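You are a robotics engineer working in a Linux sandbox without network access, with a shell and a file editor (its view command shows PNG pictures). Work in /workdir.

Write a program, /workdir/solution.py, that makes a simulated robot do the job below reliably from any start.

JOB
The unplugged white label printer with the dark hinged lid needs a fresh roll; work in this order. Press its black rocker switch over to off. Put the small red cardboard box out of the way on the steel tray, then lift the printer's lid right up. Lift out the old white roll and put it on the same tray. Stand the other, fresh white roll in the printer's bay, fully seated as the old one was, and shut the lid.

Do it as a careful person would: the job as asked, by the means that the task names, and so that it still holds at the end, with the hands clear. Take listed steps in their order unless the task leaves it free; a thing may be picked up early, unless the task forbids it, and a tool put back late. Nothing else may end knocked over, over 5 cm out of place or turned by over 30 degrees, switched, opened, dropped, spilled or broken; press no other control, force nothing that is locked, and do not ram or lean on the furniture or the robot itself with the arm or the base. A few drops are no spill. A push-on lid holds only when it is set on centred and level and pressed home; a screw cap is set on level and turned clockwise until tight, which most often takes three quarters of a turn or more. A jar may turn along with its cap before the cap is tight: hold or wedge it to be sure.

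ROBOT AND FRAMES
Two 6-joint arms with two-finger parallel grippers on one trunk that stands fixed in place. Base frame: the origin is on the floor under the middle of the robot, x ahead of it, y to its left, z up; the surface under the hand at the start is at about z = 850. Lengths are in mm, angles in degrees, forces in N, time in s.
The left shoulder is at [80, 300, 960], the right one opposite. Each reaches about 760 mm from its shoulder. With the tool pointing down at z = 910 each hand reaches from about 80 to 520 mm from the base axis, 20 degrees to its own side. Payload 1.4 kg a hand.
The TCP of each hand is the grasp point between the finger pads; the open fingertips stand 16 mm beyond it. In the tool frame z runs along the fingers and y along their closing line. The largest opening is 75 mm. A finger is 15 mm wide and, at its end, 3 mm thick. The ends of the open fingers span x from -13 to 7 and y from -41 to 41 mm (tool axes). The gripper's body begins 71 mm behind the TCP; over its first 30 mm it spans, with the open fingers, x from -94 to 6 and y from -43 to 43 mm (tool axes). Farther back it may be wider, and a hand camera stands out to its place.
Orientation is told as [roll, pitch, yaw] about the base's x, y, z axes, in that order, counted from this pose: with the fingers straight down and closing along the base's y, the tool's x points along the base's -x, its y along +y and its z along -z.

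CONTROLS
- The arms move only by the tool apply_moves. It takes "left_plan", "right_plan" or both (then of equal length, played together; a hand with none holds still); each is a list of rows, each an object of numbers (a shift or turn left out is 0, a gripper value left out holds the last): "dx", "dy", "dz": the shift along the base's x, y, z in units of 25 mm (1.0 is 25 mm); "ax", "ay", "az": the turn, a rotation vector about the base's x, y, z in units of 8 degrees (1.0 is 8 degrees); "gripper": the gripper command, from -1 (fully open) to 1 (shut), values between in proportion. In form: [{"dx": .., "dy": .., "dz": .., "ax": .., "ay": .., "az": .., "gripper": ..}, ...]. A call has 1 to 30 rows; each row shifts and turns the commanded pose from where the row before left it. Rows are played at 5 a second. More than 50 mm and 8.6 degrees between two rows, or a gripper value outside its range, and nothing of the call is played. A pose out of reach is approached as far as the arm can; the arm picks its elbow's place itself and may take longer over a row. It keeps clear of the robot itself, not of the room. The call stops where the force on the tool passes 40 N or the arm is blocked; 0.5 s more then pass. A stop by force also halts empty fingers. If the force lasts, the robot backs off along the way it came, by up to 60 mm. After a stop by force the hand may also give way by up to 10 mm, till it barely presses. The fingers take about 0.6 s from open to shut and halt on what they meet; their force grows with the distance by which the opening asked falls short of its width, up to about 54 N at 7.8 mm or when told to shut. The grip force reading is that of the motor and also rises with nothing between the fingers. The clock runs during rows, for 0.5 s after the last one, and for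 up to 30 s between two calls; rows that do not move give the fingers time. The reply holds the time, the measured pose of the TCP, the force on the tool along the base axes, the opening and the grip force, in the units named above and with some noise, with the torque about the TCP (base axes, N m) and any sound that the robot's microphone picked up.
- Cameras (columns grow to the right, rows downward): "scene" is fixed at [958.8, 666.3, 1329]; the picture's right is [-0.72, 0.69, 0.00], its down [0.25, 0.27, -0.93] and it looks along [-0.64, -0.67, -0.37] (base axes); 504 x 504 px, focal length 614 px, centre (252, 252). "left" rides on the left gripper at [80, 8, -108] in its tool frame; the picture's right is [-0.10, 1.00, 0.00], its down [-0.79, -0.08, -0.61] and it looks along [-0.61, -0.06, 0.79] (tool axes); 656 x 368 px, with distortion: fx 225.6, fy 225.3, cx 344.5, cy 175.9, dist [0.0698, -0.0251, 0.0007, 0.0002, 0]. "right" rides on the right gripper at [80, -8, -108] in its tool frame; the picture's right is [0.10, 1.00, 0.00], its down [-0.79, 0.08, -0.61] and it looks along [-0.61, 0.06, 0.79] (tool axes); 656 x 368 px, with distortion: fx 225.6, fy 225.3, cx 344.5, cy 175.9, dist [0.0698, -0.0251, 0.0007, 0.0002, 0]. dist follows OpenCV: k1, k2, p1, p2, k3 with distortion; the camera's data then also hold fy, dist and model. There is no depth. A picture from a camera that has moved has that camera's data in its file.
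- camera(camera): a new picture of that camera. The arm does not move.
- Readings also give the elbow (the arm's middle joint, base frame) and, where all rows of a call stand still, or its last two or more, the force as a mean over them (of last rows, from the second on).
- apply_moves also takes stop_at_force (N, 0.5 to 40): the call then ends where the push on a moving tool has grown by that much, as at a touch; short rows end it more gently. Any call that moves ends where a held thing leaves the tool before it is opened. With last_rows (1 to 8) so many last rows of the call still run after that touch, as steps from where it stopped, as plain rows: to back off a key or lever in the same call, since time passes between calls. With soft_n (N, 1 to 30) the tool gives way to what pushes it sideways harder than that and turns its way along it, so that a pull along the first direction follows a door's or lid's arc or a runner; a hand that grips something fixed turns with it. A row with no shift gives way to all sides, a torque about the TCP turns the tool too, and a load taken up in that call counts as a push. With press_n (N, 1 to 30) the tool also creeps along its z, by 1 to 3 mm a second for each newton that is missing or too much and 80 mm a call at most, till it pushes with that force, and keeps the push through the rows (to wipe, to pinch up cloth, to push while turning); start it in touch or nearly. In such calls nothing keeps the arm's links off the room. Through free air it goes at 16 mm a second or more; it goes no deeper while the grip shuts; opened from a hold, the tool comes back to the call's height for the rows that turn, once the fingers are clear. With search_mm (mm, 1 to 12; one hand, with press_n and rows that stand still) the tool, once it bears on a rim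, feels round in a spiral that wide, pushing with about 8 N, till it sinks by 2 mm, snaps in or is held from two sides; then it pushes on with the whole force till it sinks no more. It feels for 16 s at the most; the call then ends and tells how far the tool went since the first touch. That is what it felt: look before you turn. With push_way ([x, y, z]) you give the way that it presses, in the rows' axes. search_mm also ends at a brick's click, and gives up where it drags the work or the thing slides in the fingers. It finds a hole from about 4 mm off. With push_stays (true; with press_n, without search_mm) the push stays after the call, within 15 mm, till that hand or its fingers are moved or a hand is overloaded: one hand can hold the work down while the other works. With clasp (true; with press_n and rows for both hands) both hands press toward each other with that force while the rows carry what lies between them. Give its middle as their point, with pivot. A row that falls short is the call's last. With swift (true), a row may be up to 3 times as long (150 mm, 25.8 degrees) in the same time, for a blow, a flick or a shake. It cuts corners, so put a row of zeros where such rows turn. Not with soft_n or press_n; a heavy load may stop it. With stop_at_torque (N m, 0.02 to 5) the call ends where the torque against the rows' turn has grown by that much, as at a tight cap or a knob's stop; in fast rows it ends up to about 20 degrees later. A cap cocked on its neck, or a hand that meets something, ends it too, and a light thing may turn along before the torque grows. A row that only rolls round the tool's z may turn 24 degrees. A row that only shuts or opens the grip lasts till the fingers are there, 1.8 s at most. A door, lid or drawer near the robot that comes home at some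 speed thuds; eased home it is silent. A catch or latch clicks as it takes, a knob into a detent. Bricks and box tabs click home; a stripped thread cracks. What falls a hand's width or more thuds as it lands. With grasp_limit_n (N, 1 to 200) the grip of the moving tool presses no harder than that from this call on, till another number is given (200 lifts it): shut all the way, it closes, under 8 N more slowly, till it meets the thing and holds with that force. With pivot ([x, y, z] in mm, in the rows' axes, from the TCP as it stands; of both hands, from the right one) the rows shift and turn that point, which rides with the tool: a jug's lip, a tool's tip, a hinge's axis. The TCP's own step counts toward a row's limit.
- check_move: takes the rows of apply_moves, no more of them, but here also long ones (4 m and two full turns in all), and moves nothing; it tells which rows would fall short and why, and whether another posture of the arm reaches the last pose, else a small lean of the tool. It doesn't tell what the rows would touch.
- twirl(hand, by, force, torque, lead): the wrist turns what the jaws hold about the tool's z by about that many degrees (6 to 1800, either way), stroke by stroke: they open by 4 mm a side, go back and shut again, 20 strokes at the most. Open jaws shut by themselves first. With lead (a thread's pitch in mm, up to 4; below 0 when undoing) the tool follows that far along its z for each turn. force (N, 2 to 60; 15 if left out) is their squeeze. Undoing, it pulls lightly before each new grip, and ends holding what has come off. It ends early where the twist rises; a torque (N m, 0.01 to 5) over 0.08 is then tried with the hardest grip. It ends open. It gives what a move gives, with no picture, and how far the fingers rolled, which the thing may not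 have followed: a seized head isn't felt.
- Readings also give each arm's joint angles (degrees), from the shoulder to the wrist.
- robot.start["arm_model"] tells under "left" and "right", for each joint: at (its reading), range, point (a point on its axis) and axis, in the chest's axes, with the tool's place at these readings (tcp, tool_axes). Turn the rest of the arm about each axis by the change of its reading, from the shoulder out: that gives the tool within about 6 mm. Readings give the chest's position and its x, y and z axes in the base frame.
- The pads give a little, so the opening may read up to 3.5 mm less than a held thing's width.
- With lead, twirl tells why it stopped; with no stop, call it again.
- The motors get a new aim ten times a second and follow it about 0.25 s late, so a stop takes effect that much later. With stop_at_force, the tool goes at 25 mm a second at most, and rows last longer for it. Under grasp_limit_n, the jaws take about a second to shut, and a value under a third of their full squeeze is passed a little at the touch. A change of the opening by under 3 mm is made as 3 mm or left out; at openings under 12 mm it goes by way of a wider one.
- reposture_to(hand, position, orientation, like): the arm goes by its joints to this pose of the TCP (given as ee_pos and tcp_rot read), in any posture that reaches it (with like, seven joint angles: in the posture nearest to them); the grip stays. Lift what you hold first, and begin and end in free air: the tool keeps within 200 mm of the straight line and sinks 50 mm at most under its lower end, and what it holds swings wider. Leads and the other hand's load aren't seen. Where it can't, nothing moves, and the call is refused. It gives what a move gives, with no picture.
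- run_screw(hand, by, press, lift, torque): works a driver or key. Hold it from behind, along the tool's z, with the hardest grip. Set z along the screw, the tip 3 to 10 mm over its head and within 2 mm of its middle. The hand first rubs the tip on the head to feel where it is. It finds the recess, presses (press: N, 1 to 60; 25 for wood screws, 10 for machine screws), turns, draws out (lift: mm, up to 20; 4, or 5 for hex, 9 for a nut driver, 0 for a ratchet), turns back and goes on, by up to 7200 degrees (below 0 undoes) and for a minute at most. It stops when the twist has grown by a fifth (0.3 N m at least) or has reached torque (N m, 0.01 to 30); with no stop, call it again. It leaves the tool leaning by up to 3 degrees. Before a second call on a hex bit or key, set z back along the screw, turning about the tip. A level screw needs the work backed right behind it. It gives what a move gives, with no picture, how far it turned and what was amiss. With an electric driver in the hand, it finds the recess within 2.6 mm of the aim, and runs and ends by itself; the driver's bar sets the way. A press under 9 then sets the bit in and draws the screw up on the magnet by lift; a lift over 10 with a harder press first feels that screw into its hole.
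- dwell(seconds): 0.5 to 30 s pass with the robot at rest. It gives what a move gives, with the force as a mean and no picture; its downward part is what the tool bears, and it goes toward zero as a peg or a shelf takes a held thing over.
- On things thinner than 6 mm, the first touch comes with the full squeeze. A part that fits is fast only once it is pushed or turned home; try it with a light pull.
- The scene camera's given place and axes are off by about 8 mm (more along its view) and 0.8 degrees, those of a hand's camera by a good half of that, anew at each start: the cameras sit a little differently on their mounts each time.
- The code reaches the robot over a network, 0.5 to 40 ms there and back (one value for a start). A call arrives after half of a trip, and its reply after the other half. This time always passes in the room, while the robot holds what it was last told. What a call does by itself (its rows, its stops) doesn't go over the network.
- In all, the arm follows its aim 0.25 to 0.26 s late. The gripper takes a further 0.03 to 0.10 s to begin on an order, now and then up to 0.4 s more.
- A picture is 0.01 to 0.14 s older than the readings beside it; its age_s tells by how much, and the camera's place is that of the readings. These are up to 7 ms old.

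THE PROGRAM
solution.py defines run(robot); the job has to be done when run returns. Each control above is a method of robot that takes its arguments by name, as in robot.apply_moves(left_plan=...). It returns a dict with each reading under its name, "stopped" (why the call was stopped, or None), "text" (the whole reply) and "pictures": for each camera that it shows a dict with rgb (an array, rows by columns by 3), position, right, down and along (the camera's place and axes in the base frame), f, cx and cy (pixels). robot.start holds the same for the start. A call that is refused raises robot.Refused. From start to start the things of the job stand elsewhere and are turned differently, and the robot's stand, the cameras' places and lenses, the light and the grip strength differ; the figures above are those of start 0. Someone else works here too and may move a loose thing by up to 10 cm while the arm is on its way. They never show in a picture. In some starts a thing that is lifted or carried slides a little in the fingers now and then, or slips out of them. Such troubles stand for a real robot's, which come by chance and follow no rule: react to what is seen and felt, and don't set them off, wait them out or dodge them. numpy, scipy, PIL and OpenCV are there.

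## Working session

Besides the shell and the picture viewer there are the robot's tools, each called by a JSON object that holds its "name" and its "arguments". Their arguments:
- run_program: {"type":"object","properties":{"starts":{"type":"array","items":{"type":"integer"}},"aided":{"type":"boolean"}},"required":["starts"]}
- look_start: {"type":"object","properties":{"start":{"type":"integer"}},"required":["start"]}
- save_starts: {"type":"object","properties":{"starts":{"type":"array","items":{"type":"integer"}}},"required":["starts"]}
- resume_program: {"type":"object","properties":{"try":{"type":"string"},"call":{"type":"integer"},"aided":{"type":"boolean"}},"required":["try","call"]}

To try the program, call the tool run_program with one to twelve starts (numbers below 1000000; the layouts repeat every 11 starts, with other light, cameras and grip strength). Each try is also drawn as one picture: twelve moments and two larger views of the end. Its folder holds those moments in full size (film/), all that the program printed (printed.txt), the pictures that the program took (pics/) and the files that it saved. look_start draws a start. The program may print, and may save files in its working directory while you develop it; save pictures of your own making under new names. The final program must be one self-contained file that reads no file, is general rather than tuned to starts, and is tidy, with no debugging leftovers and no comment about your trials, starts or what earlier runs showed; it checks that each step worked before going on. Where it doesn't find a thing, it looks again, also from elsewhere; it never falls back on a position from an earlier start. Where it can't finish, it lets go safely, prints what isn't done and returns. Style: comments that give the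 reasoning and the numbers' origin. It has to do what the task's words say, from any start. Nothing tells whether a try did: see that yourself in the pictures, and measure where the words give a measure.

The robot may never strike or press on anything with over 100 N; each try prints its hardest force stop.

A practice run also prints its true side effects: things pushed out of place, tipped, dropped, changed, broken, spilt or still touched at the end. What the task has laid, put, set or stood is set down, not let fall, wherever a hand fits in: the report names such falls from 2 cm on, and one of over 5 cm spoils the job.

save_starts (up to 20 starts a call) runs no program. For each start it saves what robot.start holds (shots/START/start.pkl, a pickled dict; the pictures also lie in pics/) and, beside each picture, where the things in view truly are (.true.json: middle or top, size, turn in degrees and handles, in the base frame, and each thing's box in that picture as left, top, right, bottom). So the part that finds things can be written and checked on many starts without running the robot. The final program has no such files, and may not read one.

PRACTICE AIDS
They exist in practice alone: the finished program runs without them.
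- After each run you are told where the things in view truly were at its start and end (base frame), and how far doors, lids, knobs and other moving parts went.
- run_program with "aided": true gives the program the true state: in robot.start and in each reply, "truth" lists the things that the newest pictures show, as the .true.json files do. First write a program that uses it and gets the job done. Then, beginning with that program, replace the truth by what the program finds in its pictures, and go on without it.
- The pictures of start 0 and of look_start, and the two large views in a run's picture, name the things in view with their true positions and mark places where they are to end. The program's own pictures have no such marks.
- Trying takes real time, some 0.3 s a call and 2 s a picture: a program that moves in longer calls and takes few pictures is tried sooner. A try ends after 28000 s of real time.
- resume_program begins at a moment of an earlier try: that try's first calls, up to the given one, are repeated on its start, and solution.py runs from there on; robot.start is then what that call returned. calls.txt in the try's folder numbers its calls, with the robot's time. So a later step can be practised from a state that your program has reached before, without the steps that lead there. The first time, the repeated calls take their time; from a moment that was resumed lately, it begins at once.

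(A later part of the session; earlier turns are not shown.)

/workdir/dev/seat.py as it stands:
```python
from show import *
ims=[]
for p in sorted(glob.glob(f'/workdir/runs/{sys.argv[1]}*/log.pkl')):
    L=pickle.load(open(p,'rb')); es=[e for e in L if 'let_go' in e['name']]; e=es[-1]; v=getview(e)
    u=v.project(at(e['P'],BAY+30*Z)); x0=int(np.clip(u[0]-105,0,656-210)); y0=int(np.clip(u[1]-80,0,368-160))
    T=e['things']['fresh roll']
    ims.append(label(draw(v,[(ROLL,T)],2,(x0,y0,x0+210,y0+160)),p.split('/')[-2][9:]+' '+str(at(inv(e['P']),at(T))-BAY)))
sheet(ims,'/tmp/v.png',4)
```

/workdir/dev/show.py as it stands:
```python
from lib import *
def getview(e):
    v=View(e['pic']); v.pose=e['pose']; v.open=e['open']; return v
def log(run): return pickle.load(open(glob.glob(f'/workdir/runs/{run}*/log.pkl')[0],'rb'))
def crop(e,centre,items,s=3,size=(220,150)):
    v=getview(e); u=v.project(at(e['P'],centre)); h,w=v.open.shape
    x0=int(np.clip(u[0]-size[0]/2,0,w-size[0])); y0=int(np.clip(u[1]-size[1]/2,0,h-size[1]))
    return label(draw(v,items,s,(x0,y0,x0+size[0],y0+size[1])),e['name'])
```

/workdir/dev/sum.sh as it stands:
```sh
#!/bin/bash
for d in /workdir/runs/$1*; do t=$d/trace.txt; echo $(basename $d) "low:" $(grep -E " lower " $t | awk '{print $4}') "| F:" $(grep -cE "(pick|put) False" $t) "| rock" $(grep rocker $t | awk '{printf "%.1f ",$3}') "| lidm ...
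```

{"name": "run_program", "arguments": {"starts": [30001,31417,42424,53535,60606,71717,82828,93939,104040,215151,326262,437373]}}

```text
start 30001: the program ran to its end; ended at 310 s after 157 calls; force stops 0; side effects: none; picture: runs/021_start30001/film.png
truly, at the start (base frame, mm): label printer power switch middle [562.0, -227.0, 888.0], turned to 7.0 degrees (shut -7.0, open 7.0); spare parts box middle [543.0, -100.0, 984.0], turned -106.0 degrees; steel tray middle [520.0, 180.0, 862.0], turned 0.0 degrees; label printer lid middle [520.0, -87.0, 959.0], turned to -0.0 degrees (shut 0.0, open 100.0); label roll middle [577.0, -334.0, 873.0], turned 75.0 degrees; label roll bay top [520.0, -85.0, 909.0], turned 0.0 degrees; label printer middle [520.0, -140.0, 890.0], turned 0.0 degrees; green-capped vial middle [706.0, -344.0, 869.0], turned -105.0 degrees; green-capped vial middle [706.0, -372.0, 869.0], turned -81.0 degrees; crimp-top vial middle [706.0, -228.0, 869.0], turned -90.0 degrees; label drawer middle [674.0, -340.0, 721.0], slid to 0.0 (shut 0.0, open 458.0); green-capped vial middle [706.0, -400.0, 869.0], turned -94.0 degrees; crimp-top vial middle [706.0, -200.0, 869.0], turned -90.0 degrees; label printer cord middle [544.0, 9.0, 889.0]; vial drawer middle [674.0, 220.0, 721.0], slid to 0.0 (shut 0.0, open 458.0); green-capped vial middle [706.0, -428.0, 869.0], turned -99.0 degrees
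truly, at the end (base frame, mm): label printer power switch middle [562.0, -227.0, 888.0], turned to -7.0 degrees (shut -7.0, open 7.0); spare parts box middle [484.0, 112.0, 861.0], turned -139.0 degrees; steel tray middle [520.0, 180.0, 862.0], turned 0.0 degrees; label printer lid middle [520.0, -87.0, 959.0], turned to -0.0 degrees (shut 0.0, open 100.0); label roll middle [485.0, 226.0, 875.0], turned -170.0 degrees; label roll middle [524.0, -83.0, 932.0], turned 104.0 degrees; label printer print key middle [528.0, -233.0, 882.0], slid to -0.0 (shut 0.0, open 3.0); label printer middle [520.0, -140.0, 890.0], turned 0.0 degrees; label printer cord middle [544.0, 9.0, 889.0]; green-capped vial middle [706.0, -344.0, 869.0], turned -105.0 degrees; crimp-top vial middle [706.0, -228.0, 869.0], turned -90.0 degrees; green-capped vial middle [706.0, -372.0, 869.0], turned -81.0 degrees; tablet dish middle [705.0, 280.0, 857.0], turned -90.0 degrees; crimp-top vial middle [706.0, -200.0, 869.0], turned -90.0 degrees; green-capped vial middle [706.0, -400.0, 869.0], turned -94.0 degrees; crimp-top vial middle [706.0, -172.0, 869.0], turned -90.0 degrees
truly, parts that move: label printer power switch turns from -7 (shut) to 7 (open) degrees: 7 at the start, -7 to 7 on the way, -7 at the end; label printer lid turns from 0 (shut) to 100 (open) degrees: -0 at the start, -0 to 100 on the way, -0 at the end; label drawer slides from 0 (shut) to 458 (open) mm: 0 at the start, 0 to 0 on the way, 0 at the end; vial drawer slides from 0 (shut) to 458 (open) mm: 0 at the start, 0 to 0 on the way, 0 at the end; label printer print key slides from 0 (shut) to 3 (open) mm: -0 at the start, -0 to -0 on the way, -0 at the end; filter drawer slides from 0 (shut) to 458 (open) mm: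 0 at the start, 0 to 0 on the way, 0 at the end; analytical balance tare button slides from 0 (shut) to 2 (open) mm: -0 at the start, -0 to -0 on the way, -0 at the end
Done: the printer is off and shut, with the fresh roll in it.

start 31417: the program ran to its end; ended at 307 s after 161 calls; force stops 0; side effects: none; picture: runs/021_start31417/film.png
truly, at the start (base frame, mm): label printer power switch middle [512.0, -177.0, 888.0], turned to 7.0 degrees (shut -7.0, open 7.0); spare parts box middle [469.0, -27.0, 984.0], turned 59.0 degrees; steel tray middle [476.0, 253.0, 862.0], turned -15.0 degrees; label printer lid middle [470.0, -37.0, 959.0], turned to -0.0 degrees (shut 0.0, open 100.0); label roll middle [582.0, -305.0, 873.0], turned -97.0 degrees; label roll bay top [470.0, -35.0, 909.0], turned 0.0 degrees; label printer print key middle [478.0, -183.0, 882.0], slid to -0.0 (shut 0.0, open 3.0); label printer middle [470.0, -90.0, 890.0], turned 0.0 degrees; green-capped vial middle [656.0, -294.0, 869.0], turned -105.0 degrees; green-capped vial middle [656.0, -322.0, 869.0], turned -81.0 degrees; green-capped vial middle [656.0, -350.0, 869.0], turned -94.0 degrees; red vial rack middle [670.0, -350.0, 858.0], turned -90.0 degrees; label drawer middle [624.0, -290.0, 721.0], slid to 0.0 (shut 0.0, open 458.0); crimp-top vial middle [656.0, -178.0, 869.0], turned -90.0 degrees; yellow-capped vial middle [684.0, -294.0, 869.0], turned -92.0 degrees; yellow-capped vial middle [684.0, -322.0, 869.0], turned -100.0 degrees
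truly, at the end (base frame, mm): label printer power switch middle [512.0, -177.0, 888.0], turned to -7.0 degrees (shut -7.0, open 7.0); spare parts box middle [425.0, 195.0, 861.0], turned 61.0 degrees; steel tray middle [476.0, 253.0, 862.0], turned -15.0 degrees; label printer lid middle [470.0, -37.0, 959.0], turned to -0.0 degrees (shut 0.0, open 100.0); label roll middle [460.0, 334.0, 875.0], turned -5.0 degrees; label printer print key middle [478.0, -183.0, 882.0], slid to -0.0 (shut 0.0, open 3.0); label printer middle [470.0, -90.0, 890.0], turned 0.0 degrees; label printer cord middle [494.0, 58.0, 890.0]; green-capped vial middle [656.0, -294.0, 869.0], turned -105.0 degrees; green-capped vial middle [656.0, -322.0, 869.0], turned -81.0 degrees; tablet middle [648.0, 316.0, 857.0], turned -46.0 degrees; green-capped vial middle [656.0, -350.0, 869.0], turned -94.0 degrees; tablet middle [648.0, 342.0, 857.0], turned 53.0 degrees; green-capped vial middle [656.0, -378.0, 869.0], turned -99.0 degrees; tablet dish middle [655.0, 330.0, 857.0], turned -90.0 degrees; label printer plug middle [570.0, 60.0, 872.0], turned -89.0 degrees
truly, parts that move: label printer power switch turns from -7 (shut) to 7 (open) degrees: 7 at the start, -7 to 7 on the way, -7 at the end; label printer lid turns from 0 (shut) to 100 (open) degrees: -0 at the start, -0 to 100 on the way, -0 at the end; label printer print key slides from 0 (shut) to 3 (open) mm: -0 at the start, -0 to -0 on the way, -0 at the end; label drawer slides from 0 (shut) to 458 (open) mm: 0 at the start, 0 to 0 on the way, 0 at the end; vial drawer slides from 0 (shut) to 458 (open) mm: 0 at the start, 0 to 0 on the way, 0 at the end
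Done: the printer is off and shut, with the fresh roll in it.

start 42424: the program ran to its end; ended at 310 s after 154 calls; force stops 0; side effects: none; picture: runs/021_start42424/film.png
truly, at the start (base frame, mm): label printer power switch middle [512.0, -127.0, 888.0], turned to 7.0 degrees (shut -7.0, open 7.0); spare parts box middle [454.0, 10.0, 984.0], turned -114.0 degrees; steel tray middle [482.0, 298.0, 862.0], turned -166.0 degrees; label printer lid middle [470.0, 13.0, 959.0], turned to -0.0 degrees (shut 0.0, open 100.0); label roll middle [555.0, -195.0, 873.0], turned -86.0 degrees; label roll bay top [470.0, 15.0, 909.0], turned 0.0 degrees; label printer print key middle [478.0, -133.0, 882.0], slid to -0.0 (shut 0.0, open 3.0); green-capped vial middle [656.0, -244.0, 869.0], turned -105.0 degrees; label printer cord middle [494.0, 108.0, 890.0]; red vial rack middle [670.0, -300.0, 858.0], turned -90.0 degrees; label printer middle [470.0, -40.0, 890.0], turned 0.0 degrees; label drawer middle [624.0, -240.0, 721.0], slid to 0.0 (shut 0.0, open 458.0); yellow-capped vial middle [684.0, -244.0, 869.0], turned -92.0 degrees; crimp-top vial middle [656.0, -128.0, 869.0], turned -90.0 degrees; white-capped microtube middle [656.0, -478.0, 873.0], turned -103.0 degrees; label printer plug middle [570.0, 110.0, 872.0], turned -89.0 degrees
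truly, at the end (base frame, mm): label printer power switch middle [512.0, -127.0, 888.0], turned to -7.0 degrees (shut -7.0, open 7.0); spare parts box middle [462.0, 227.0, 861.0], turned -130.0 degrees; steel tray middle [482.0, 298.0, 862.0], turned -166.0 degrees; label printer lid middle [470.0, 13.0, 959.0], turned to -0.0 degrees (shut 0.0, open 100.0); label roll middle [470.0, 340.0, 875.0], turned -130.0 degrees; label roll bay top [470.0, 15.0, 909.0], turned 0.0 degrees; label printer print key middle [478.0, -133.0, 882.0], slid to -0.0 (shut 0.0, open 3.0); label printer cord middle [494.0, 108.0, 890.0]; label printer plug middle [570.0, 110.0, 872.0], turned -89.0 degrees; label printer middle [470.0, -40.0, 890.0], turned 0.0 degrees; green-capped vial middle [656.0, -300.0, 869.0], turned -94.0 degrees; green-capped vial middle [656.0, -328.0, 869.0], turned -99.0 degrees; green-capped vial middle [656.0, -272.0, 869.0], turned -81.0 degrees; yellow-capped vial middle [656.0, -356.0, 869.0], turned -86.0 degrees; green-capped vial middle [656.0, -244.0, 869.0], turned -105.0 degrees; tablet middle [648.0, 366.0, 857.0], turned -46.0 degrees
truly, parts that move: label printer power switch turns from -7 (shut) to 7 (open) degrees: 7 at the start, -7 to 7 on the way, -7 at the end; label printer lid turns from 0 (shut) to 100 (open) degrees: -0 at the start, -0 to 100 on the way, -0 at the end; label printer print key slides from 0 (shut) to 3 (open) mm: -0 at the start, -0 to -0 on the way, -0 at the end; label drawer slides from 0 (shut) to 458 (open) mm: 0 at the start, 0 to 0 on the way, 0 at the end; vial drawer slides from 0 (shut) to 458 (open) mm: 0 at the start, 0 to 0 on the way, 0 at the end
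Done: the printer is off and shut, with the fresh roll in it.

start 53535: the program ran to its end; ended at 384 s after 208 calls; force stops 0; side effects: none; picture: runs/021_start53535/film.png
truly, at the start (base frame, mm): label printer power switch middle [562.0, -177.0, 888.0], turned to 7.0 degrees (shut -7.0, open 7.0); spare parts box middle [542.0, -30.0, 984.0], turned -71.0 degrees; steel tray middle [520.0, 230.0, 862.0], turned 0.0 degrees; label printer lid middle [520.0, -37.0, 959.0], turned to -0.0 degrees (shut 0.0, open 100.0); label roll middle [615.0, -343.0, 873.0], turned 175.0 degrees; label roll bay top [520.0, -35.0, 909.0], turned 0.0 degrees; label printer print key middle [528.0, -183.0, 882.0], slid to -0.0 (shut 0.0, open 3.0); label printer middle [520.0, -90.0, 890.0], turned 0.0 degrees; label printer cord middle [544.0, 59.0, 889.0]; green-capped vial middle [706.0, -294.0, 869.0], turned -105.0 degrees; green-capped vial middle [706.0, -322.0, 869.0], turned -81.0 degrees; green-capped vial middle [706.0, -350.0, 869.0], turned -94.0 degrees; green-capped vial middle [706.0, -378.0, 869.0], turned -99.0 degrees; label drawer middle [674.0, -290.0, 721.0], slid to 0.0 (shut 0.0, open 458.0); vial drawer middle [674.0, 270.0, 721.0], slid to 0.0 (shut 0.0, open 458.0); red vial rack middle [720.0, -350.0, 858.0], turned -90.0 degrees
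truly, at the end (base frame, mm): label printer power switch middle [562.0, -177.0, 888.0], turned to -7.0 degrees (shut -7.0, open 7.0); spare parts box middle [525.0, 304.0, 861.0], turned 0.0 degrees; steel tray middle [520.0, 230.0, 862.0], turned 0.0 degrees; label printer lid middle [520.0, -37.0, 959.0], turned to -0.0 degrees (shut 0.0, open 100.0); label roll middle [489.0, 189.0, 875.0], turned -77.0 degrees; label roll middle [522.0, -34.0, 932.0], turned -140.0 degrees; label roll bay top [520.0, -35.0, 909.0], turned 0.0 degrees; label printer print key middle [528.0, -183.0, 882.0], slid to -0.0 (shut 0.0, open 3.0); label printer middle [520.0, -90.0, 890.0], turned 0.0 degrees; label printer cord middle [544.0, 59.0, 889.0]; green-capped vial middle [706.0, -294.0, 869.0], turned -105.0 degrees; green-capped vial middle [706.0, -322.0, 869.0], turned -81.0 degrees; green-capped vial middle [706.0, -350.0, 869.0], turned -94.0 degrees; label printer plug middle [620.0, 60.0, 872.0], turned -89.0 degrees; green-capped vial middle [706.0, -378.0, 869.0], turned -99.0 degrees; tablet dish middle [705.0, 330.0, 857.0], turned -90.0 degrees
truly, parts that move: label printer power switch turns from -7 (shut) to 7 (open) degrees: 7 at the start, -7 to 7 on the way, -7 at the end; label printer lid turns from 0 (shut) to 100 (open) degrees: -0 at the start, -0 to 100 on the way, -0 at the end; label printer print key slides from 0 (shut) to 3 (open) mm: -0 at the start, -0 to -0 on the way, -0 at the end; label drawer slides from 0 (shut) to 458 (open) mm: 0 at the start, 0 to 0 on the way, 0 at the end; vial drawer slides from 0 (shut) to 458 (open) mm: 0 at the start, 0 to 0 on the way, 0 at the end; analytical balance tare button slides from 0 (shut) to 2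 (open) mm: -0 at the start, -0 to -0 on the way, -0 at the end; filter drawer slides from 0 (shut) to 458 (open) mm: 0 at the start, 0 to 0 on the way, 0 at the end
Done: the printer is off and shut, with the fresh roll in it.

start 60606: the program ran to its end; ended at 323 s after 169 calls; force stops 0; side effects: none; picture: runs/021_start60606/film.png
truly, at the start (base frame, mm): label printer power switch middle [512.0, -127.0, 888.0], turned to 7.0 degrees (shut -7.0, open 7.0); spare parts box middle [485.0, 26.0, 984.0], turned -107.0 degrees; steel tray middle [453.0, 266.0, 862.0], turned 89.0 degrees; label printer lid middle [470.0, 13.0, 959.0], turned to -0.0 degrees (shut 0.0, open 100.0); label roll middle [474.0, 23.0, 932.0], turned 114.0 degrees; label roll middle [538.0, -268.0, 873.0], turned 122.0 degrees; label roll bay top [470.0, 15.0, 909.0], turned 0.0 degrees; label printer print key middle [478.0, -133.0, 882.0], slid to -0.0 (shut 0.0, open 3.0); label printer cord middle [494.0, 108.0, 890.0]; label printer plug middle [570.0, 110.0, 872.0], turned -89.0 degrees; green-capped vial middle [656.0, -300.0, 869.0], turned -94.0 degrees; green-capped vial middle [656.0, -328.0, 869.0], turned -99.0 degrees; green-capped vial middle [656.0, -272.0, 869.0], turned -81.0 degrees; green-capped vial middle [656.0, -244.0, 869.0], turned -105.0 degrees; tablet dish middle [655.0, 380.0, 857.0], turned -90.0 degrees; red vial rack middle [670.0, -300.0, 858.0], turned -90.0 degrees
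truly, at the end (base frame, mm): label printer power switch middle [512.0, -127.0, 888.0], turned to -7.0 degrees (shut -7.0, open 7.0); spare parts box middle [382.0, 240.0, 861.0], turned -120.0 degrees; steel tray middle [453.0, 266.0, 862.0], turned 89.0 degrees; label printer lid middle [470.0, 13.0, 959.0], turned to -0.0 degrees (shut 0.0, open 100.0); label roll middle [529.0, 234.0, 875.0], turned 86.0 degrees; label roll bay top [470.0, 15.0, 909.0], turned 0.0 degrees; label printer print key middle [478.0, -133.0, 882.0], slid to -0.0 (shut 0.0, open 3.0); label printer cord middle [494.0, 108.0, 890.0]; label printer plug middle [570.0, 110.0, 872.0], turned -89.0 degrees; label printer middle [470.0, -40.0, 890.0], turned 0.0 degrees; green-capped vial middle [656.0, -300.0, 869.0], turned -94.0 degrees; green-capped vial middle [656.0, -328.0, 869.0], turned -99.0 degrees; green-capped vial middle [656.0, -272.0, 869.0], turned -81.0 degrees; yellow-capped vial middle [656.0, -356.0, 869.0], turned -86.0 degrees; green-capped vial middle [656.0, -244.0, 869.0], turned -105.0 degrees; red vial rack middle [670.0, -300.0, 858.0], turned -90.0 degrees
truly, parts that move: label printer power switch turns from -7 (shut) to 7 (open) degrees: 7 at the start, -7 to 7 on the way, -7 at the end; label printer lid turns from 0 (shut) to 100 (open) degrees: -0 at the start, -0 to 100 on the way, -0 at the end; label printer print key slides from 0 (shut) to 3 (open) mm: -0 at the start, -0 to -0 on the way, -0 at the end; vial drawer slides from 0 (shut) to 458 (open) mm: 0 at the start, 0 to 0 on the way, 0 at the end; filter drawer slides from 0 (shut) to 458 (open) mm: 0 at the start, 0 to 0 on the way, 0 at the end; analytical balance tare button slides from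 0 (shut) to 2 (open) mm: -0 at the start, -0 to -0 on the way, -0 at the end
Done: the printer is off and shut, with the fresh roll in it.

start 71717: the program ran to its end; ended at 318 s after 160 calls; force stops 0; side effects: none; picture: runs/021_start71717/film.png
truly, at the start (base frame, mm): label printer power switch middle [512.0, -127.0, 888.0], turned to 7.0 degrees (shut -7.0, open 7.0); spare parts box middle [454.0, 10.0, 984.0], turned -114.0 degrees; steel tray middle [482.0, 298.0, 862.0], turned -166.0 degrees; label printer lid middle [470.0, 13.0, 959.0], turned to -0.0 degrees (shut 0.0, open 100.0); label roll middle [474.0, 19.0, 932.0], turned -114.0 degrees; label roll middle [555.0, -195.0, 873.0], turned -86.0 degrees; label roll bay top [470.0, 15.0, 909.0], turned 0.0 degrees; label printer print key middle [478.0, -133.0, 882.0], slid to -0.0 (shut 0.0, open 3.0); label printer cord middle [494.0, 108.0, 890.0]; label printer middle [470.0, -40.0, 890.0], turned 0.0 degrees; label drawer middle [624.0, -240.0, 721.0], slid to 0.0 (shut 0.0, open 458.0); crimp-top vial middle [656.0, -128.0, 869.0], turned -90.0 degrees; white-capped microtube middle [656.0, -478.0, 873.0], turned -103.0 degrees; label printer plug middle [570.0, 110.0, 872.0], turned -89.0 degrees; crimp-top vial middle [656.0, -100.0, 869.0], turned -90.0 degrees; white-capped microtube middle [656.0, -506.0, 873.0], turned -87.0 degrees
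truly, at the end (base frame, mm): label printer power switch middle [512.0, -127.0, 888.0], turned to -7.0 degrees (shut -7.0, open 7.0); spare parts box middle [463.0, 225.0, 861.0], turned -130.0 degrees; steel tray middle [482.0, 298.0, 862.0], turned -166.0 degrees; label printer lid middle [470.0, 13.0, 959.0], turned to -0.0 degrees (shut 0.0, open 100.0); label roll middle [473.0, 341.0, 875.0], turned -129.0 degrees; label roll bay top [470.0, 15.0, 909.0], turned 0.0 degrees; label printer print key middle [478.0, -133.0, 882.0], slid to -0.0 (shut 0.0, open 3.0); label printer cord middle [494.0, 108.0, 890.0]; label printer plug middle [570.0, 110.0, 872.0], turned -89.0 degrees; label printer middle [470.0, -40.0, 890.0], turned 0.0 degrees; green-capped vial middle [656.0, -300.0, 869.0], turned -94.0 degrees; green-capped vial middle [656.0, -272.0, 869.0], turned -81.0 degrees; green-capped vial middle [656.0, -328.0, 869.0], turned -99.0 degrees; green-capped vial middle [656.0, -244.0, 869.0], turned -105.0 degrees; tablet middle [648.0, 366.0, 857.0], turned -46.0 degrees; yellow-capped vial middle [656.0, -356.0, 869.0], turned -86.0 degrees
truly, parts that move: label printer power switch turns from -7 (shut) to 7 (open) degrees: 7 at the start, -7 to 7 on the way, -7 at the end; label printer lid turns from 0 (shut) to 100 (open) degrees: -0 at the start, -0 to 100 on the way, -0 at the end; label printer print key slides from 0 (shut) to 3 (open) mm: -0 at the start, -0 to -0 on the way, -0 at the end; label drawer slides from 0 (shut) to 458 (open) mm: 0 at the start, 0 to 0 on the way, 0 at the end; vial drawer slides from 0 (shut) to 458 (open) mm: 0 at the start, 0 to 0 on the way, 0 at the end
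Done: the printer is off and shut, with the fresh roll in it.

start 82828: the program ran to its end; ended at 387 s after 182 calls; force stops 0; side effects: none; picture: runs/021_start82828/film.png
truly, at the start (base frame, mm): label printer power switch middle [562.0, -177.0, 888.0], turned to 7.0 degrees (shut -7.0, open 7.0); spare parts box middle [542.0, -30.0, 984.0], turned -71.0 degrees; steel tray middle [520.0, 230.0, 862.0], turned 0.0 degrees; label printer lid middle [520.0, -37.0, 959.0], turned to -0.0 degrees (shut 0.0, open 100.0); label roll middle [615.0, -343.0, 873.0], turned 175.0 degrees; label roll bay top [520.0, -35.0, 909.0], turned 0.0 degrees; label printer print key middle [528.0, -183.0, 882.0], slid to -0.0 (shut 0.0, open 3.0); label printer middle [520.0, -90.0, 890.0], turned 0.0 degrees; label printer cord middle [544.0, 59.0, 889.0]; tablet middle [698.0, 342.0, 857.0], turned 53.0 degrees; green-capped vial middle [706.0, -294.0, 869.0], turned -105.0 degrees; tablet dish middle [705.0, 330.0, 857.0], turned -90.0 degrees; green-capped vial middle [706.0, -322.0, 869.0], turned -81.0 degrees; green-capped vial middle [706.0, -350.0, 869.0], turned -94.0 degrees; green-capped vial middle [706.0, -378.0, 869.0], turned -99.0 degrees; label drawer middle [674.0, -290.0, 721.0], slid to 0.0 (shut 0.0, open 458.0)
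truly, at the end (base frame, mm): label printer power switch middle [562.0, -177.0, 888.0], turned to -7.0 degrees (shut -7.0, open 7.0); spare parts box middle [493.0, 304.0, 861.0], turned 0.0 degrees; steel tray middle [520.0, 230.0, 862.0], turned 0.0 degrees; label printer lid middle [520.0, -37.0, 959.0], turned to 0.0 degrees (shut 0.0, open 100.0); label roll middle [483.0, 189.0, 875.0], turned -82.0 degrees; label roll middle [523.0, -33.0, 932.0], turned -157.0 degrees; label printer print key middle [528.0, -183.0, 882.0], slid to -0.0 (shut 0.0, open 3.0); label printer middle [520.0, -90.0, 890.0], turned 0.0 degrees; label printer cord middle [544.0, 59.0, 889.0]; green-capped vial middle [706.0, -294.0, 869.0], turned -105.0 degrees; green-capped vial middle [706.0, -322.0, 869.0], turned -81.0 degrees; tablet middle [698.0, 342.0, 857.0], turned 53.0 degrees; green-capped vial middle [706.0, -350.0, 869.0], turned -94.0 degrees; label printer plug middle [620.0, 60.0, 872.0], turned -89.0 degrees; tablet dish middle [705.0, 330.0, 857.0], turned -90.0 degrees; green-capped vial middle [706.0, -378.0, 869.0], turned -99.0 degrees
truly, parts that move: label printer power switch turns from -7 (shut) to 7 (open) degrees: 7 at the start, -7 to 7 on the way, -7 at the end; label printer lid turns from 0 (shut) to 100 (open) degrees: -0 at the start, -0 to 100 on the way, 0 at the end; label printer print key slides from 0 (shut) to 3 (open) mm: -0 at the start, -0 to -0 on the way, -0 at the end; label drawer slides from 0 (shut) to 458 (open) mm: 0 at the start, 0 to 0 on the way, 0 at the end; vial drawer slides from 0 (shut) to 458 (open) mm: 0 at the start, 0 to 0 on the way, 0 at the end; analytical balance tare button slides from 0 (shut) to 2 (open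) mm: -0 at the start, -0 to -0 on the way, -0 at the end; filter drawer slides from 0 (shut) to 458 (open) mm: 0 at the start, 0 to 0 on the way, 0 at the end
Done: the printer is off and shut, with the fresh roll in it.

start 93939: the program ran to its end; ended at 374 s after 194 calls; force stops 0; side effects: none; picture: runs/021_start93939/film.png
truly, at the start (base frame, mm): label printer power switch middle [562.0, -127.0, 888.0], turned to 7.0 degrees (shut -7.0, open 7.0); spare parts box middle [530.0, 16.0, 984.0], turned 82.0 degrees; steel tray middle [482.0, 305.0, 862.0], turned 1.0 degrees; label printer lid middle [520.0, 13.0, 959.0], turned to -0.0 degrees (shut 0.0, open 100.0); label roll middle [513.0, 19.0, 932.0], turned 139.0 degrees; label roll middle [637.0, -174.0, 873.0], turned 178.0 degrees; label roll bay top [520.0, 15.0, 909.0], turned 0.0 degrees; label printer print key middle [528.0, -133.0, 882.0], slid to -0.0 (shut 0.0, open 3.0); label printer middle [520.0, -40.0, 890.0], turned 0.0 degrees; label printer cord middle [544.0, 108.0, 890.0]; yellow-capped vial middle [706.0, -356.0, 869.0], turned -86.0 degrees; red vial rack middle [720.0, -300.0, 858.0], turned -90.0 degrees; label drawer middle [674.0, -240.0, 721.0], slid to 0.0 (shut 0.0, open 458.0); crimp-top vial middle [706.0, -128.0, 869.0], turned -90.0 degrees; white-capped microtube middle [706.0, -478.0, 873.0], turned -103.0 degrees; label printer plug middle [620.0, 110.0, 872.0], turned -89.0 degrees
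truly, at the end (base frame, mm): label printer power switch middle [562.0, -127.0, 888.0], turned to -7.0 degrees (shut -7.0, open 7.0); spare parts box middle [483.0, 381.0, 861.0], turned 10.0 degrees; steel tray middle [482.0, 305.0, 862.0], turned 1.0 degrees; label printer lid middle [520.0, 13.0, 959.0], turned to -0.0 degrees (shut 0.0, open 100.0); label roll middle [451.0, 262.0, 875.0], turned 114.0 degrees; label roll bay top [520.0, 15.0, 909.0], turned 0.0 degrees; label printer print key middle [528.0, -133.0, 882.0], slid to -0.0 (shut 0.0, open 3.0); label printer cord middle [544.0, 108.0, 890.0]; label printer middle [520.0, -40.0, 890.0], turned 0.0 degrees; label printer plug middle [620.0, 110.0, 872.0], turned -89.0 degrees; green-capped vial middle [706.0, -300.0, 869.0], turned -94.0 degrees; green-capped vial middle [706.0, -272.0, 869.0], turned -81.0 degrees; green-capped vial middle [706.0, -328.0, 869.0], turned -99.0 degrees; green-capped vial middle [706.0, -244.0, 869.0], turned -105.0 degrees; yellow-capped vial middle [706.0, -356.0, 869.0], turned -86.0 degrees; tablet dish middle [705.0, 380.0, 857.0], turned -90.0 degrees
truly, parts that move: label printer power switch turns from -7 (shut) to 7 (open) degrees: 7 at the start, -7 to 7 on the way, -7 at the end; label printer lid turns from 0 (shut) to 100 (open) degrees: -0 at the start, -0 to 100 on the way, -0 at the end; label printer print key slides from 0 (shut) to 3 (open) mm: -0 at the start, -0 to -0 on the way, -0 at the end; label drawer slides from 0 (shut) to 458 (open) mm: 0 at the start, 0 to 0 on the way, 0 at the end; analytical balance tare button slides from 0 (shut) to 2 (open) mm: -0 at the start, -0 to -0 on the way, -0 at the end; vial drawer slides from 0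 (shut) to 458 (open) mm: 0 at the start, 0 to 0 on the way, 0 at the end; filter drawer slides from 0 (shut) to 458 (open) mm: 0 at the start, 0 to 0 on the way, 0 at the end
Done: the printer is off and shut, with the fresh roll in it.

start 104040: the program ran to its end; ended at 304 s after 160 calls; force stops 0; side effects: none; picture: runs/021_start104040/film.png
truly, at the start (base frame, mm): label printer power switch middle [562.0, -227.0, 888.0], turned to 7.0 degrees (shut -7.0, open 7.0); spare parts box middle [504.0, -96.0, 984.0], turned 23.0 degrees; steel tray middle [468.0, 160.0, 862.0], turned 179.0 degrees; label printer lid middle [520.0, -87.0, 959.0], turned to -0.0 degrees (shut 0.0, open 100.0); label roll middle [593.0, -299.0, 873.0], turned 176.0 degrees; label roll bay top [520.0, -85.0, 909.0], turned 0.0 degrees; label printer print key middle [528.0, -233.0, 882.0], slid to -0.0 (shut 0.0, open 3.0); label printer middle [520.0, -140.0, 890.0], turned 0.0 degrees; tablet middle [698.0, 292.0, 857.0], turned 53.0 degrees; tablet middle [698.0, 266.0, 857.0], turned -46.0 degrees; tablet dish middle [705.0, 280.0, 857.0], turned -90.0 degrees; green-capped vial middle [706.0, -344.0, 869.0], turned -105.0 degrees; tablet middle [712.0, 279.0, 857.0], turned 36.0 degrees; crimp-top vial middle [706.0, -228.0, 869.0], turned -90.0 degrees; label printer cord middle [544.0, 8.0, 890.0]; label drawer middle [674.0, -340.0, 721.0], slid to 0.0 (shut 0.0, open 458.0)
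truly, at the end (base frame, mm): label printer power switch middle [562.0, -227.0, 888.0], turned to -7.0 degrees (shut -7.0, open 7.0); spare parts box middle [432.0, 116.0, 861.0], turned 50.0 degrees; steel tray middle [468.0, 160.0, 862.0], turned 179.0 degrees; label printer lid middle [520.0, -87.0, 959.0], turned to -0.0 degrees (shut 0.0, open 100.0); label roll middle [429.0, 204.0, 875.0], turned -76.0 degrees; label roll middle [525.0, -84.0, 932.0], turned -157.0 degrees; label roll bay top [520.0, -85.0, 909.0], turned 0.0 degrees; label printer print key middle [528.0, -233.0, 882.0], slid to -0.0 (shut 0.0, open 3.0); label printer middle [520.0, -140.0, 890.0], turned 0.0 degrees; label printer cord middle [544.0, 8.0, 890.0]; green-capped vial middle [706.0, -344.0, 869.0], turned -105.0 degrees; tablet middle [698.0, 292.0, 857.0], turned 53.0 degrees; tablet middle [698.0, 266.0, 857.0], turned -46.0 degrees; green-capped vial middle [706.0, -372.0, 869.0], turned -81.0 degrees; crimp-top vial middle [706.0, -228.0, 869.0], turned -90.0 degrees; green-capped vial middle [706.0, -400.0, 869.0], turned -94.0 degrees
truly, parts that move: label printer power switch turns from -7 (shut) to 7 (open) degrees: 7 at the start, -7 to 7 on the way, -7 at the end; label printer lid turns from 0 (shut) to 100 (open) degrees: -0 at the start, -0 to 100 on the way, -0 at the end; label printer print key slides from 0 (shut) to 3 (open) mm: -0 at the start, -0 to -0 on the way, -0 at the end; label drawer slides from 0 (shut) to 458 (open) mm: 0 at the start, 0 to 0 on the way, 0 at the end; vial drawer slides from 0 (shut) to 458 (open) mm: 0 at the start, 0 to 0 on the way, 0 at the end
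Done: the printer is off and shut, with the fresh roll in it.

start 215151: the program ran to its end; ended at 297 s after 164 calls; force stops 0; side effects: none; picture: runs/021_start215151/film.png
truly, at the start (base frame, mm): label printer power switch middle [562.0, -227.0, 888.0], turned to 7.0 degrees (shut -7.0, open 7.0); spare parts box middle [504.0, -96.0, 984.0], turned 23.0 degrees; steel tray middle [468.0, 160.0, 862.0], turned 179.0 degrees; label printer lid middle [520.0, -87.0, 959.0], turned to -0.0 degrees (shut 0.0, open 100.0); label roll middle [593.0, -299.0, 873.0], turned 176.0 degrees; label roll bay top [520.0, -85.0, 909.0], turned 0.0 degrees; label printer print key middle [528.0, -233.0, 882.0], slid to -0.0 (shut 0.0, open 3.0); label printer middle [520.0, -140.0, 890.0], turned 0.0 degrees; tablet dish middle [705.0, 280.0, 857.0], turned -90.0 degrees; green-capped vial middle [706.0, -344.0, 869.0], turned -105.0 degrees; crimp-top vial middle [706.0, -228.0, 869.0], turned -90.0 degrees; green-capped vial middle [706.0, -372.0, 869.0], turned -81.0 degrees; label drawer middle [674.0, -340.0, 721.0], slid to 0.0 (shut 0.0, open 458.0); crimp-top vial middle [706.0, -200.0, 869.0], turned -90.0 degrees; green-capped vial middle [706.0, -400.0, 869.0], turned -94.0 degrees; label printer cord middle [544.0, 8.0, 890.0]
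truly, at the end (base frame, mm): label printer power switch middle [562.0, -227.0, 888.0], turned to -7.0 degrees (shut -7.0, open 7.0); spare parts box middle [431.0, 119.0, 861.0], turned 51.0 degrees; steel tray middle [468.0, 160.0, 862.0], turned 179.0 degrees; label printer lid middle [520.0, -87.0, 959.0], turned to -0.0 degrees (shut 0.0, open 100.0); label roll middle [436.0, 211.0, 875.0], turned -76.0 degrees; label roll middle [525.0, -84.0, 932.0], turned -161.0 degrees; label roll bay top [520.0, -85.0, 909.0], turned 0.0 degrees; label printer print key middle [528.0, -233.0, 882.0], slid to -0.0 (shut 0.0, open 3.0); label printer middle [520.0, -140.0, 890.0], turned 0.0 degrees; label printer cord middle [544.0, 8.0, 890.0]; green-capped vial middle [706.0, -344.0, 869.0], turned -105.0 degrees; crimp-top vial middle [706.0, -228.0, 869.0], turned -90.0 degrees; green-capped vial middle [706.0, -372.0, 869.0], turned -81.0 degrees; tablet dish middle [705.0, 280.0, 857.0], turned -90.0 degrees; crimp-top vial middle [706.0, -200.0, 869.0], turned -90.0 degrees; green-capped vial middle [706.0, -400.0, 869.0], turned -94.0 degrees
truly, parts that move: label printer power switch turns from -7 (shut) to 7 (open) degrees: 7 at the start, -7 to 7 on the way, -7 at the end; label printer lid turns from 0 (shut) to 100 (open) degrees: -0 at the start, -0 to 100 on the way, -0 at the end; label printer print key slides from 0 (shut) to 3 (open) mm: -0 at the start, -0 to -0 on the way, -0 at the end; label drawer slides from 0 (shut) to 458 (open) mm: 0 at the start, 0 to 0 on the way, 0 at the end; vial drawer slides from 0 (shut) to 458 (open) mm: 0 at the start, 0 to 0 on the way, 0 at the end; filter drawer slides from 0 (shut) to 458 (open) mm: 0 at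 the start, 0 to 0 on the way, 0 at the end; analytical balance tare button slides from 0 (shut) to 2 (open) mm: -0 at the start, -0 to -0 on the way, -0 at the end
Done: the printer is off and shut, with the fresh roll in it.

start 326262: the program ran to its end; ended at 300 s after 159 calls; force stops 0; side effects: none; picture: runs/021_start326262/film.png
truly, at the start (base frame, mm): label printer power switch middle [562.0, -227.0, 888.0], turned to 7.0 degrees (shut -7.0, open 7.0); spare parts box middle [504.0, -96.0, 984.0], turned 23.0 degrees; steel tray middle [468.0, 160.0, 862.0], turned 179.0 degrees; label printer lid middle [520.0, -87.0, 959.0], turned to -0.0 degrees (shut 0.0, open 100.0); label roll middle [593.0, -299.0, 873.0], turned 176.0 degrees; label roll bay top [520.0, -85.0, 909.0], turned 0.0 degrees; label printer print key middle [528.0, -233.0, 882.0], slid to -0.0 (shut 0.0, open 3.0); label printer middle [520.0, -140.0, 890.0], turned 0.0 degrees; tablet middle [698.0, 292.0, 857.0], turned 53.0 degrees; tablet middle [698.0, 266.0, 857.0], turned -46.0 degrees; tablet dish middle [705.0, 280.0, 857.0], turned -90.0 degrees; crimp-top vial middle [706.0, -228.0, 869.0], turned -90.0 degrees; label drawer middle [674.0, -340.0, 721.0], slid to 0.0 (shut 0.0, open 458.0); crimp-top vial middle [706.0, -200.0, 869.0], turned -90.0 degrees; label printer cord middle [544.0, 8.0, 890.0]; crimp-top vial middle [706.0, -172.0, 869.0], turned -90.0 degrees
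truly, at the end (base frame, mm): label printer power switch middle [562.0, -227.0, 888.0], turned to -7.0 degrees (shut -7.0, open 7.0); spare parts box middle [437.0, 92.0, 861.0], turned 51.0 degrees; steel tray middle [468.0, 160.0, 862.0], turned 179.0 degrees; label printer lid middle [520.0, -87.0, 959.0], turned to 0.4 degrees (shut 0.0, open 100.0); label roll middle [440.0, 210.0, 875.0], turned -74.0 degrees; label roll middle [524.0, -84.0, 932.0], turned -154.0 degrees; label roll bay top [520.0, -85.0, 909.0], turned 0.0 degrees; label printer print key middle [528.0, -233.0, 882.0], slid to -0.0 (shut 0.0, open 3.0); label printer middle [520.0, -140.0, 890.0], turned 0.0 degrees; label printer cord middle [544.0, 8.0, 890.0]; tablet middle [698.0, 292.0, 857.0], turned 53.0 degrees; green-capped vial middle [706.0, -344.0, 869.0], turned -105.0 degrees; tablet middle [698.0, 266.0, 857.0], turned -46.0 degrees; crimp-top vial middle [706.0, -228.0, 869.0], turned -90.0 degrees; green-capped vial middle [706.0, -372.0, 869.0], turned -81.0 degrees; tablet dish middle [705.0, 280.0, 857.0], turned -90.0 degrees
truly, parts that move: label printer power switch turns from -7 (shut) to 7 (open) degrees: 7 at the start, -7 to 7 on the way, -7 at the end; label printer lid turns from 0 (shut) to 100 (open) degrees: -0 at the start, -0 to 100 on the way, 0.4 at the end; label printer print key slides from 0 (shut) to 3 (open) mm: -0 at the start, -0 to -0 on the way, -0 at the end; label drawer slides from 0 (shut) to 458 (open) mm: 0 at the start, 0 to 0 on the way, 0 at the end; vial drawer slides from 0 (shut) to 458 (open) mm: 0 at the start, 0 to 0 on the way, 0 at the end
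Done: the printer is off and shut, with the fresh roll in it.

start 437373: the program ran to its end; ended at 295 s after 162 calls; force stops 0; side effects: none; picture: runs/021_start437373/film.png
truly, at the start (base frame, mm): label printer power switch middle [562.0, -227.0, 888.0], turned to 7.0 degrees (shut -7.0, open 7.0); spare parts box middle [504.0, -96.0, 984.0], turned 23.0 degrees; steel tray middle [468.0, 160.0, 862.0], turned 179.0 degrees; label printer lid middle [520.0, -87.0, 959.0], turned to -0.0 degrees (shut 0.0, open 100.0); label roll middle [593.0, -299.0, 873.0], turned 176.0 degrees; label roll bay top [520.0, -85.0, 909.0], turned 0.0 degrees; label printer print key middle [528.0, -233.0, 882.0], slid to -0.0 (shut 0.0, open 3.0); label printer middle [520.0, -140.0, 890.0], turned 0.0 degrees; tablet dish middle [705.0, 280.0, 857.0], turned -90.0 degrees; crimp-top vial middle [706.0, -228.0, 869.0], turned -90.0 degrees; label printer cord middle [544.0, 8.0, 890.0]; label drawer middle [674.0, -340.0, 721.0], slid to 0.0 (shut 0.0, open 458.0); crimp-top vial middle [706.0, -200.0, 869.0], turned -90.0 degrees; vial drawer middle [674.0, 220.0, 721.0], slid to 0.0 (shut 0.0, open 458.0); crimp-top vial middle [706.0, -172.0, 869.0], turned -90.0 degrees; black vial rack middle [720.0, -200.0, 858.0], turned -90.0 degrees
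truly, at the end (base frame, mm): label printer power switch middle [562.0, -227.0, 888.0], turned to -7.0 degrees (shut -7.0, open 7.0); spare parts box middle [468.0, 93.0, 861.0], turned 40.0 degrees; steel tray middle [468.0, 160.0, 862.0], turned 179.0 degrees; label printer lid middle [520.0, -87.0, 959.0], turned to -0.0 degrees (shut 0.0, open 100.0); label roll middle [434.0, 210.0, 875.0], turned -76.0 degrees; label roll middle [525.0, -84.0, 932.0], turned -153.0 degrees; label roll bay top [520.0, -85.0, 909.0], turned 0.0 degrees; label printer print key middle [528.0, -233.0, 882.0], slid to -0.0 (shut 0.0, open 3.0); label printer middle [520.0, -140.0, 890.0], turned 0.0 degrees; label printer cord middle [544.0, 8.0, 890.0]; green-capped vial middle [706.0, -344.0, 869.0], turned -105.0 degrees; tablet dish middle [705.0, 280.0, 857.0], turned -90.0 degrees; crimp-top vial middle [706.0, -228.0, 869.0], turned -90.0 degrees; green-capped vial middle [706.0, -372.0, 869.0], turned -81.0 degrees; crimp-top vial middle [706.0, -200.0, 869.0], turned -90.0 degrees; crimp-top vial middle [706.0, -172.0, 869.0], turned -90.0 degrees
truly, parts that move: label printer power switch turns from -7 (shut) to 7 (open) degrees: 7 at the start, -7 to 7 on the way, -7 at the end; label printer lid turns from 0 (shut) to 100 (open) degrees: -0 at the start, -0 to 100 on the way, -0 at the end; label printer print key slides from 0 (shut) to 3 (open) mm: -0 at the start, -0 to -0 on the way, -0 at the end; label drawer slides from 0 (shut) to 458 (open) mm: 0 at the start, 0 to 0 on the way, 0 at the end; vial drawer slides from 0 (shut) to 458 (open) mm: 0 at the start, 0 to 0 on the way, 0 at the end; analytical balance tare button slides from 0 (shut) to 2 (open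) mm: -0 at the start, -0 to -0 on the way, -0 at the end; filter drawer slides from 0 (shut) to 458 (open) mm: 0 at the start, 0 to 0 on the way, 0 at the end
Done: the printer is off and shut, with the fresh roll in it.
```

```bash
cd /workdir/dev && ls; cat mk.sh; ./sum.sh 021 2>&1 | tail -80
```

```text
ba0.py
base.py
c1.py
c2.py
c3.py
dbg.py
drop.py
e1.py
e2.py
e3.py
e4.py
ed.py
fake.py
kin.py
lib.py
mk.sh
mont.py
par.pkl
refine.py
reg.pkl
reg2.pkl
reg3.pkl
reg4.pkl
scenes.pkl
seat.py
shapes0.py
show.py
sm.sh
src
src_v1
src_v2
src_v3
sum.sh
t1.py
t10.py
t2.py
t3.py
t4.py
t5.py
t6.py
t7.py
t8.py
t9.py
t_cast.py
t_dbg.py
t_f0.py
t_f1.py
t_f2.py
t_f3.py
t_f4.py
t_f5.py
t_f6.py
t_f7.py
t_f8.py
t_g.py
t_h.py
t_lid.py
t_map.py
t_notice.py
t_reg.py
t_reg2.py
t_reg3.py
t_reg4.py
t_resc.py
t_track.py
v.py
zoom.py
#!/bin/bash
cd /workdir/dev; python - "$@" <<'P'
import glob,sys
open('../solution.py','w').write('\n\n\n'.join(open(f).read().strip('\n') for f in sorted(glob.glob('src/*.py'))+sys.argv[1:])+'\n')
P
021_start104040 low: 3.4 3.8 1.4 | F: 1 | rock -5.1 | lidmin 0.61 | load 1.0 0.59 0.83 | tray 1.08 | fallen 0 slip 0 thud 0
021_start215151 low: 3.2 6.3 2.5 | F: 0 | rock -6.3 | lidmin 0.64 | load 1.0 0.65 0.82 | tray 1.06 | fallen 0 slip 0 thud 1
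021_start30001 low: 6.9 5.0 1.9 | F: 1 | rock -6.2 | lidmin 0.63 | load 0.76 0.71 0.82 | tray 1.7 | fallen 0 slip 0 thud 0
021_start31417 low: 3.8 0.9 1.6 | F: 0 | rock -6.9 | lidmin 0.58 | load 1.0 0.73 0.95 | tray 1.79 | fallen 0 slip 0 thud 0
021_start326262 low: 2.2 5.3 1.7 | F: 0 | rock -6.4 | lidmin 0.66 | load 1.0 0.57 0.84 | tray 1.11 | fallen 0 slip 0 thud 1
021_start42424 low: 3.2 2.0 1.8 | F: 0 | rock -6.2 | lidmin 0.42 | load 0.94 0.63 0.7 0.96 | tray 1.55 | fallen 0 slip 0 thud 1
021_start437373 low: 2.4 3.4 2.0 | F: 1 | rock -6.0 | lidmin 0.64 | load 1.0 0.65 0.83 | tray 1.11 | fallen 0 slip 0 thud 1
021_start53535 low: 2.7 -0.6 5.1 2.1 | F: 0 | rock -6.6 | lidmin 0.74 | load 0.93 1.0 0.67 0.64 0.89 | tray 1.44 | fallen 0 slip 0 thud 0
021_start60606 low: 4.7 3.0 1.8 | F: 0 | rock -7.5 | lidmin 0.73 | load 1.0 0.67 0.96 | tray 1.32 | fallen 0 slip 0 thud 1
021_start71717 low: 4.0 1.6 2.2 | F: 0 | rock -7.6 | lidmin 0.44 | load 0.93 0.57 0.88 | tray 1.49 | fallen 0 slip 0 thud 1
021_start82828 low: 3.4 13.5 2.8 | F: 1 | rock -5.6 | lidmin 0.72 | load 0.84 0.78 0.96 | tray 1.46 | fallen 3 slip 1 thud 0
021_start93939 low: 5.2 1.7 2.6 1.0 | F: 0 | rock -7.6 | lidmin 0.59 | load 1.0 1.0 1.0 0.55 0.87 | tray 1.13 1.09 | fallen 0 slip 0 thud 1
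```

```bash
cd /workdir/dev && python seat.py 021; ls -la /tmp/v.png; ls /workdir/runs | tail -15
```

```text
-rw-r--r-- 1 agent agent 2060580 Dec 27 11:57 /tmp/v.png
020_start5
020_start8
020_start9
021_start104040
021_start215151
021_start30001
021_start31417
021_start326262
021_start42424
021_start437373
021_start53535
021_start60606
021_start71717
021_start82828
021_start93939
```

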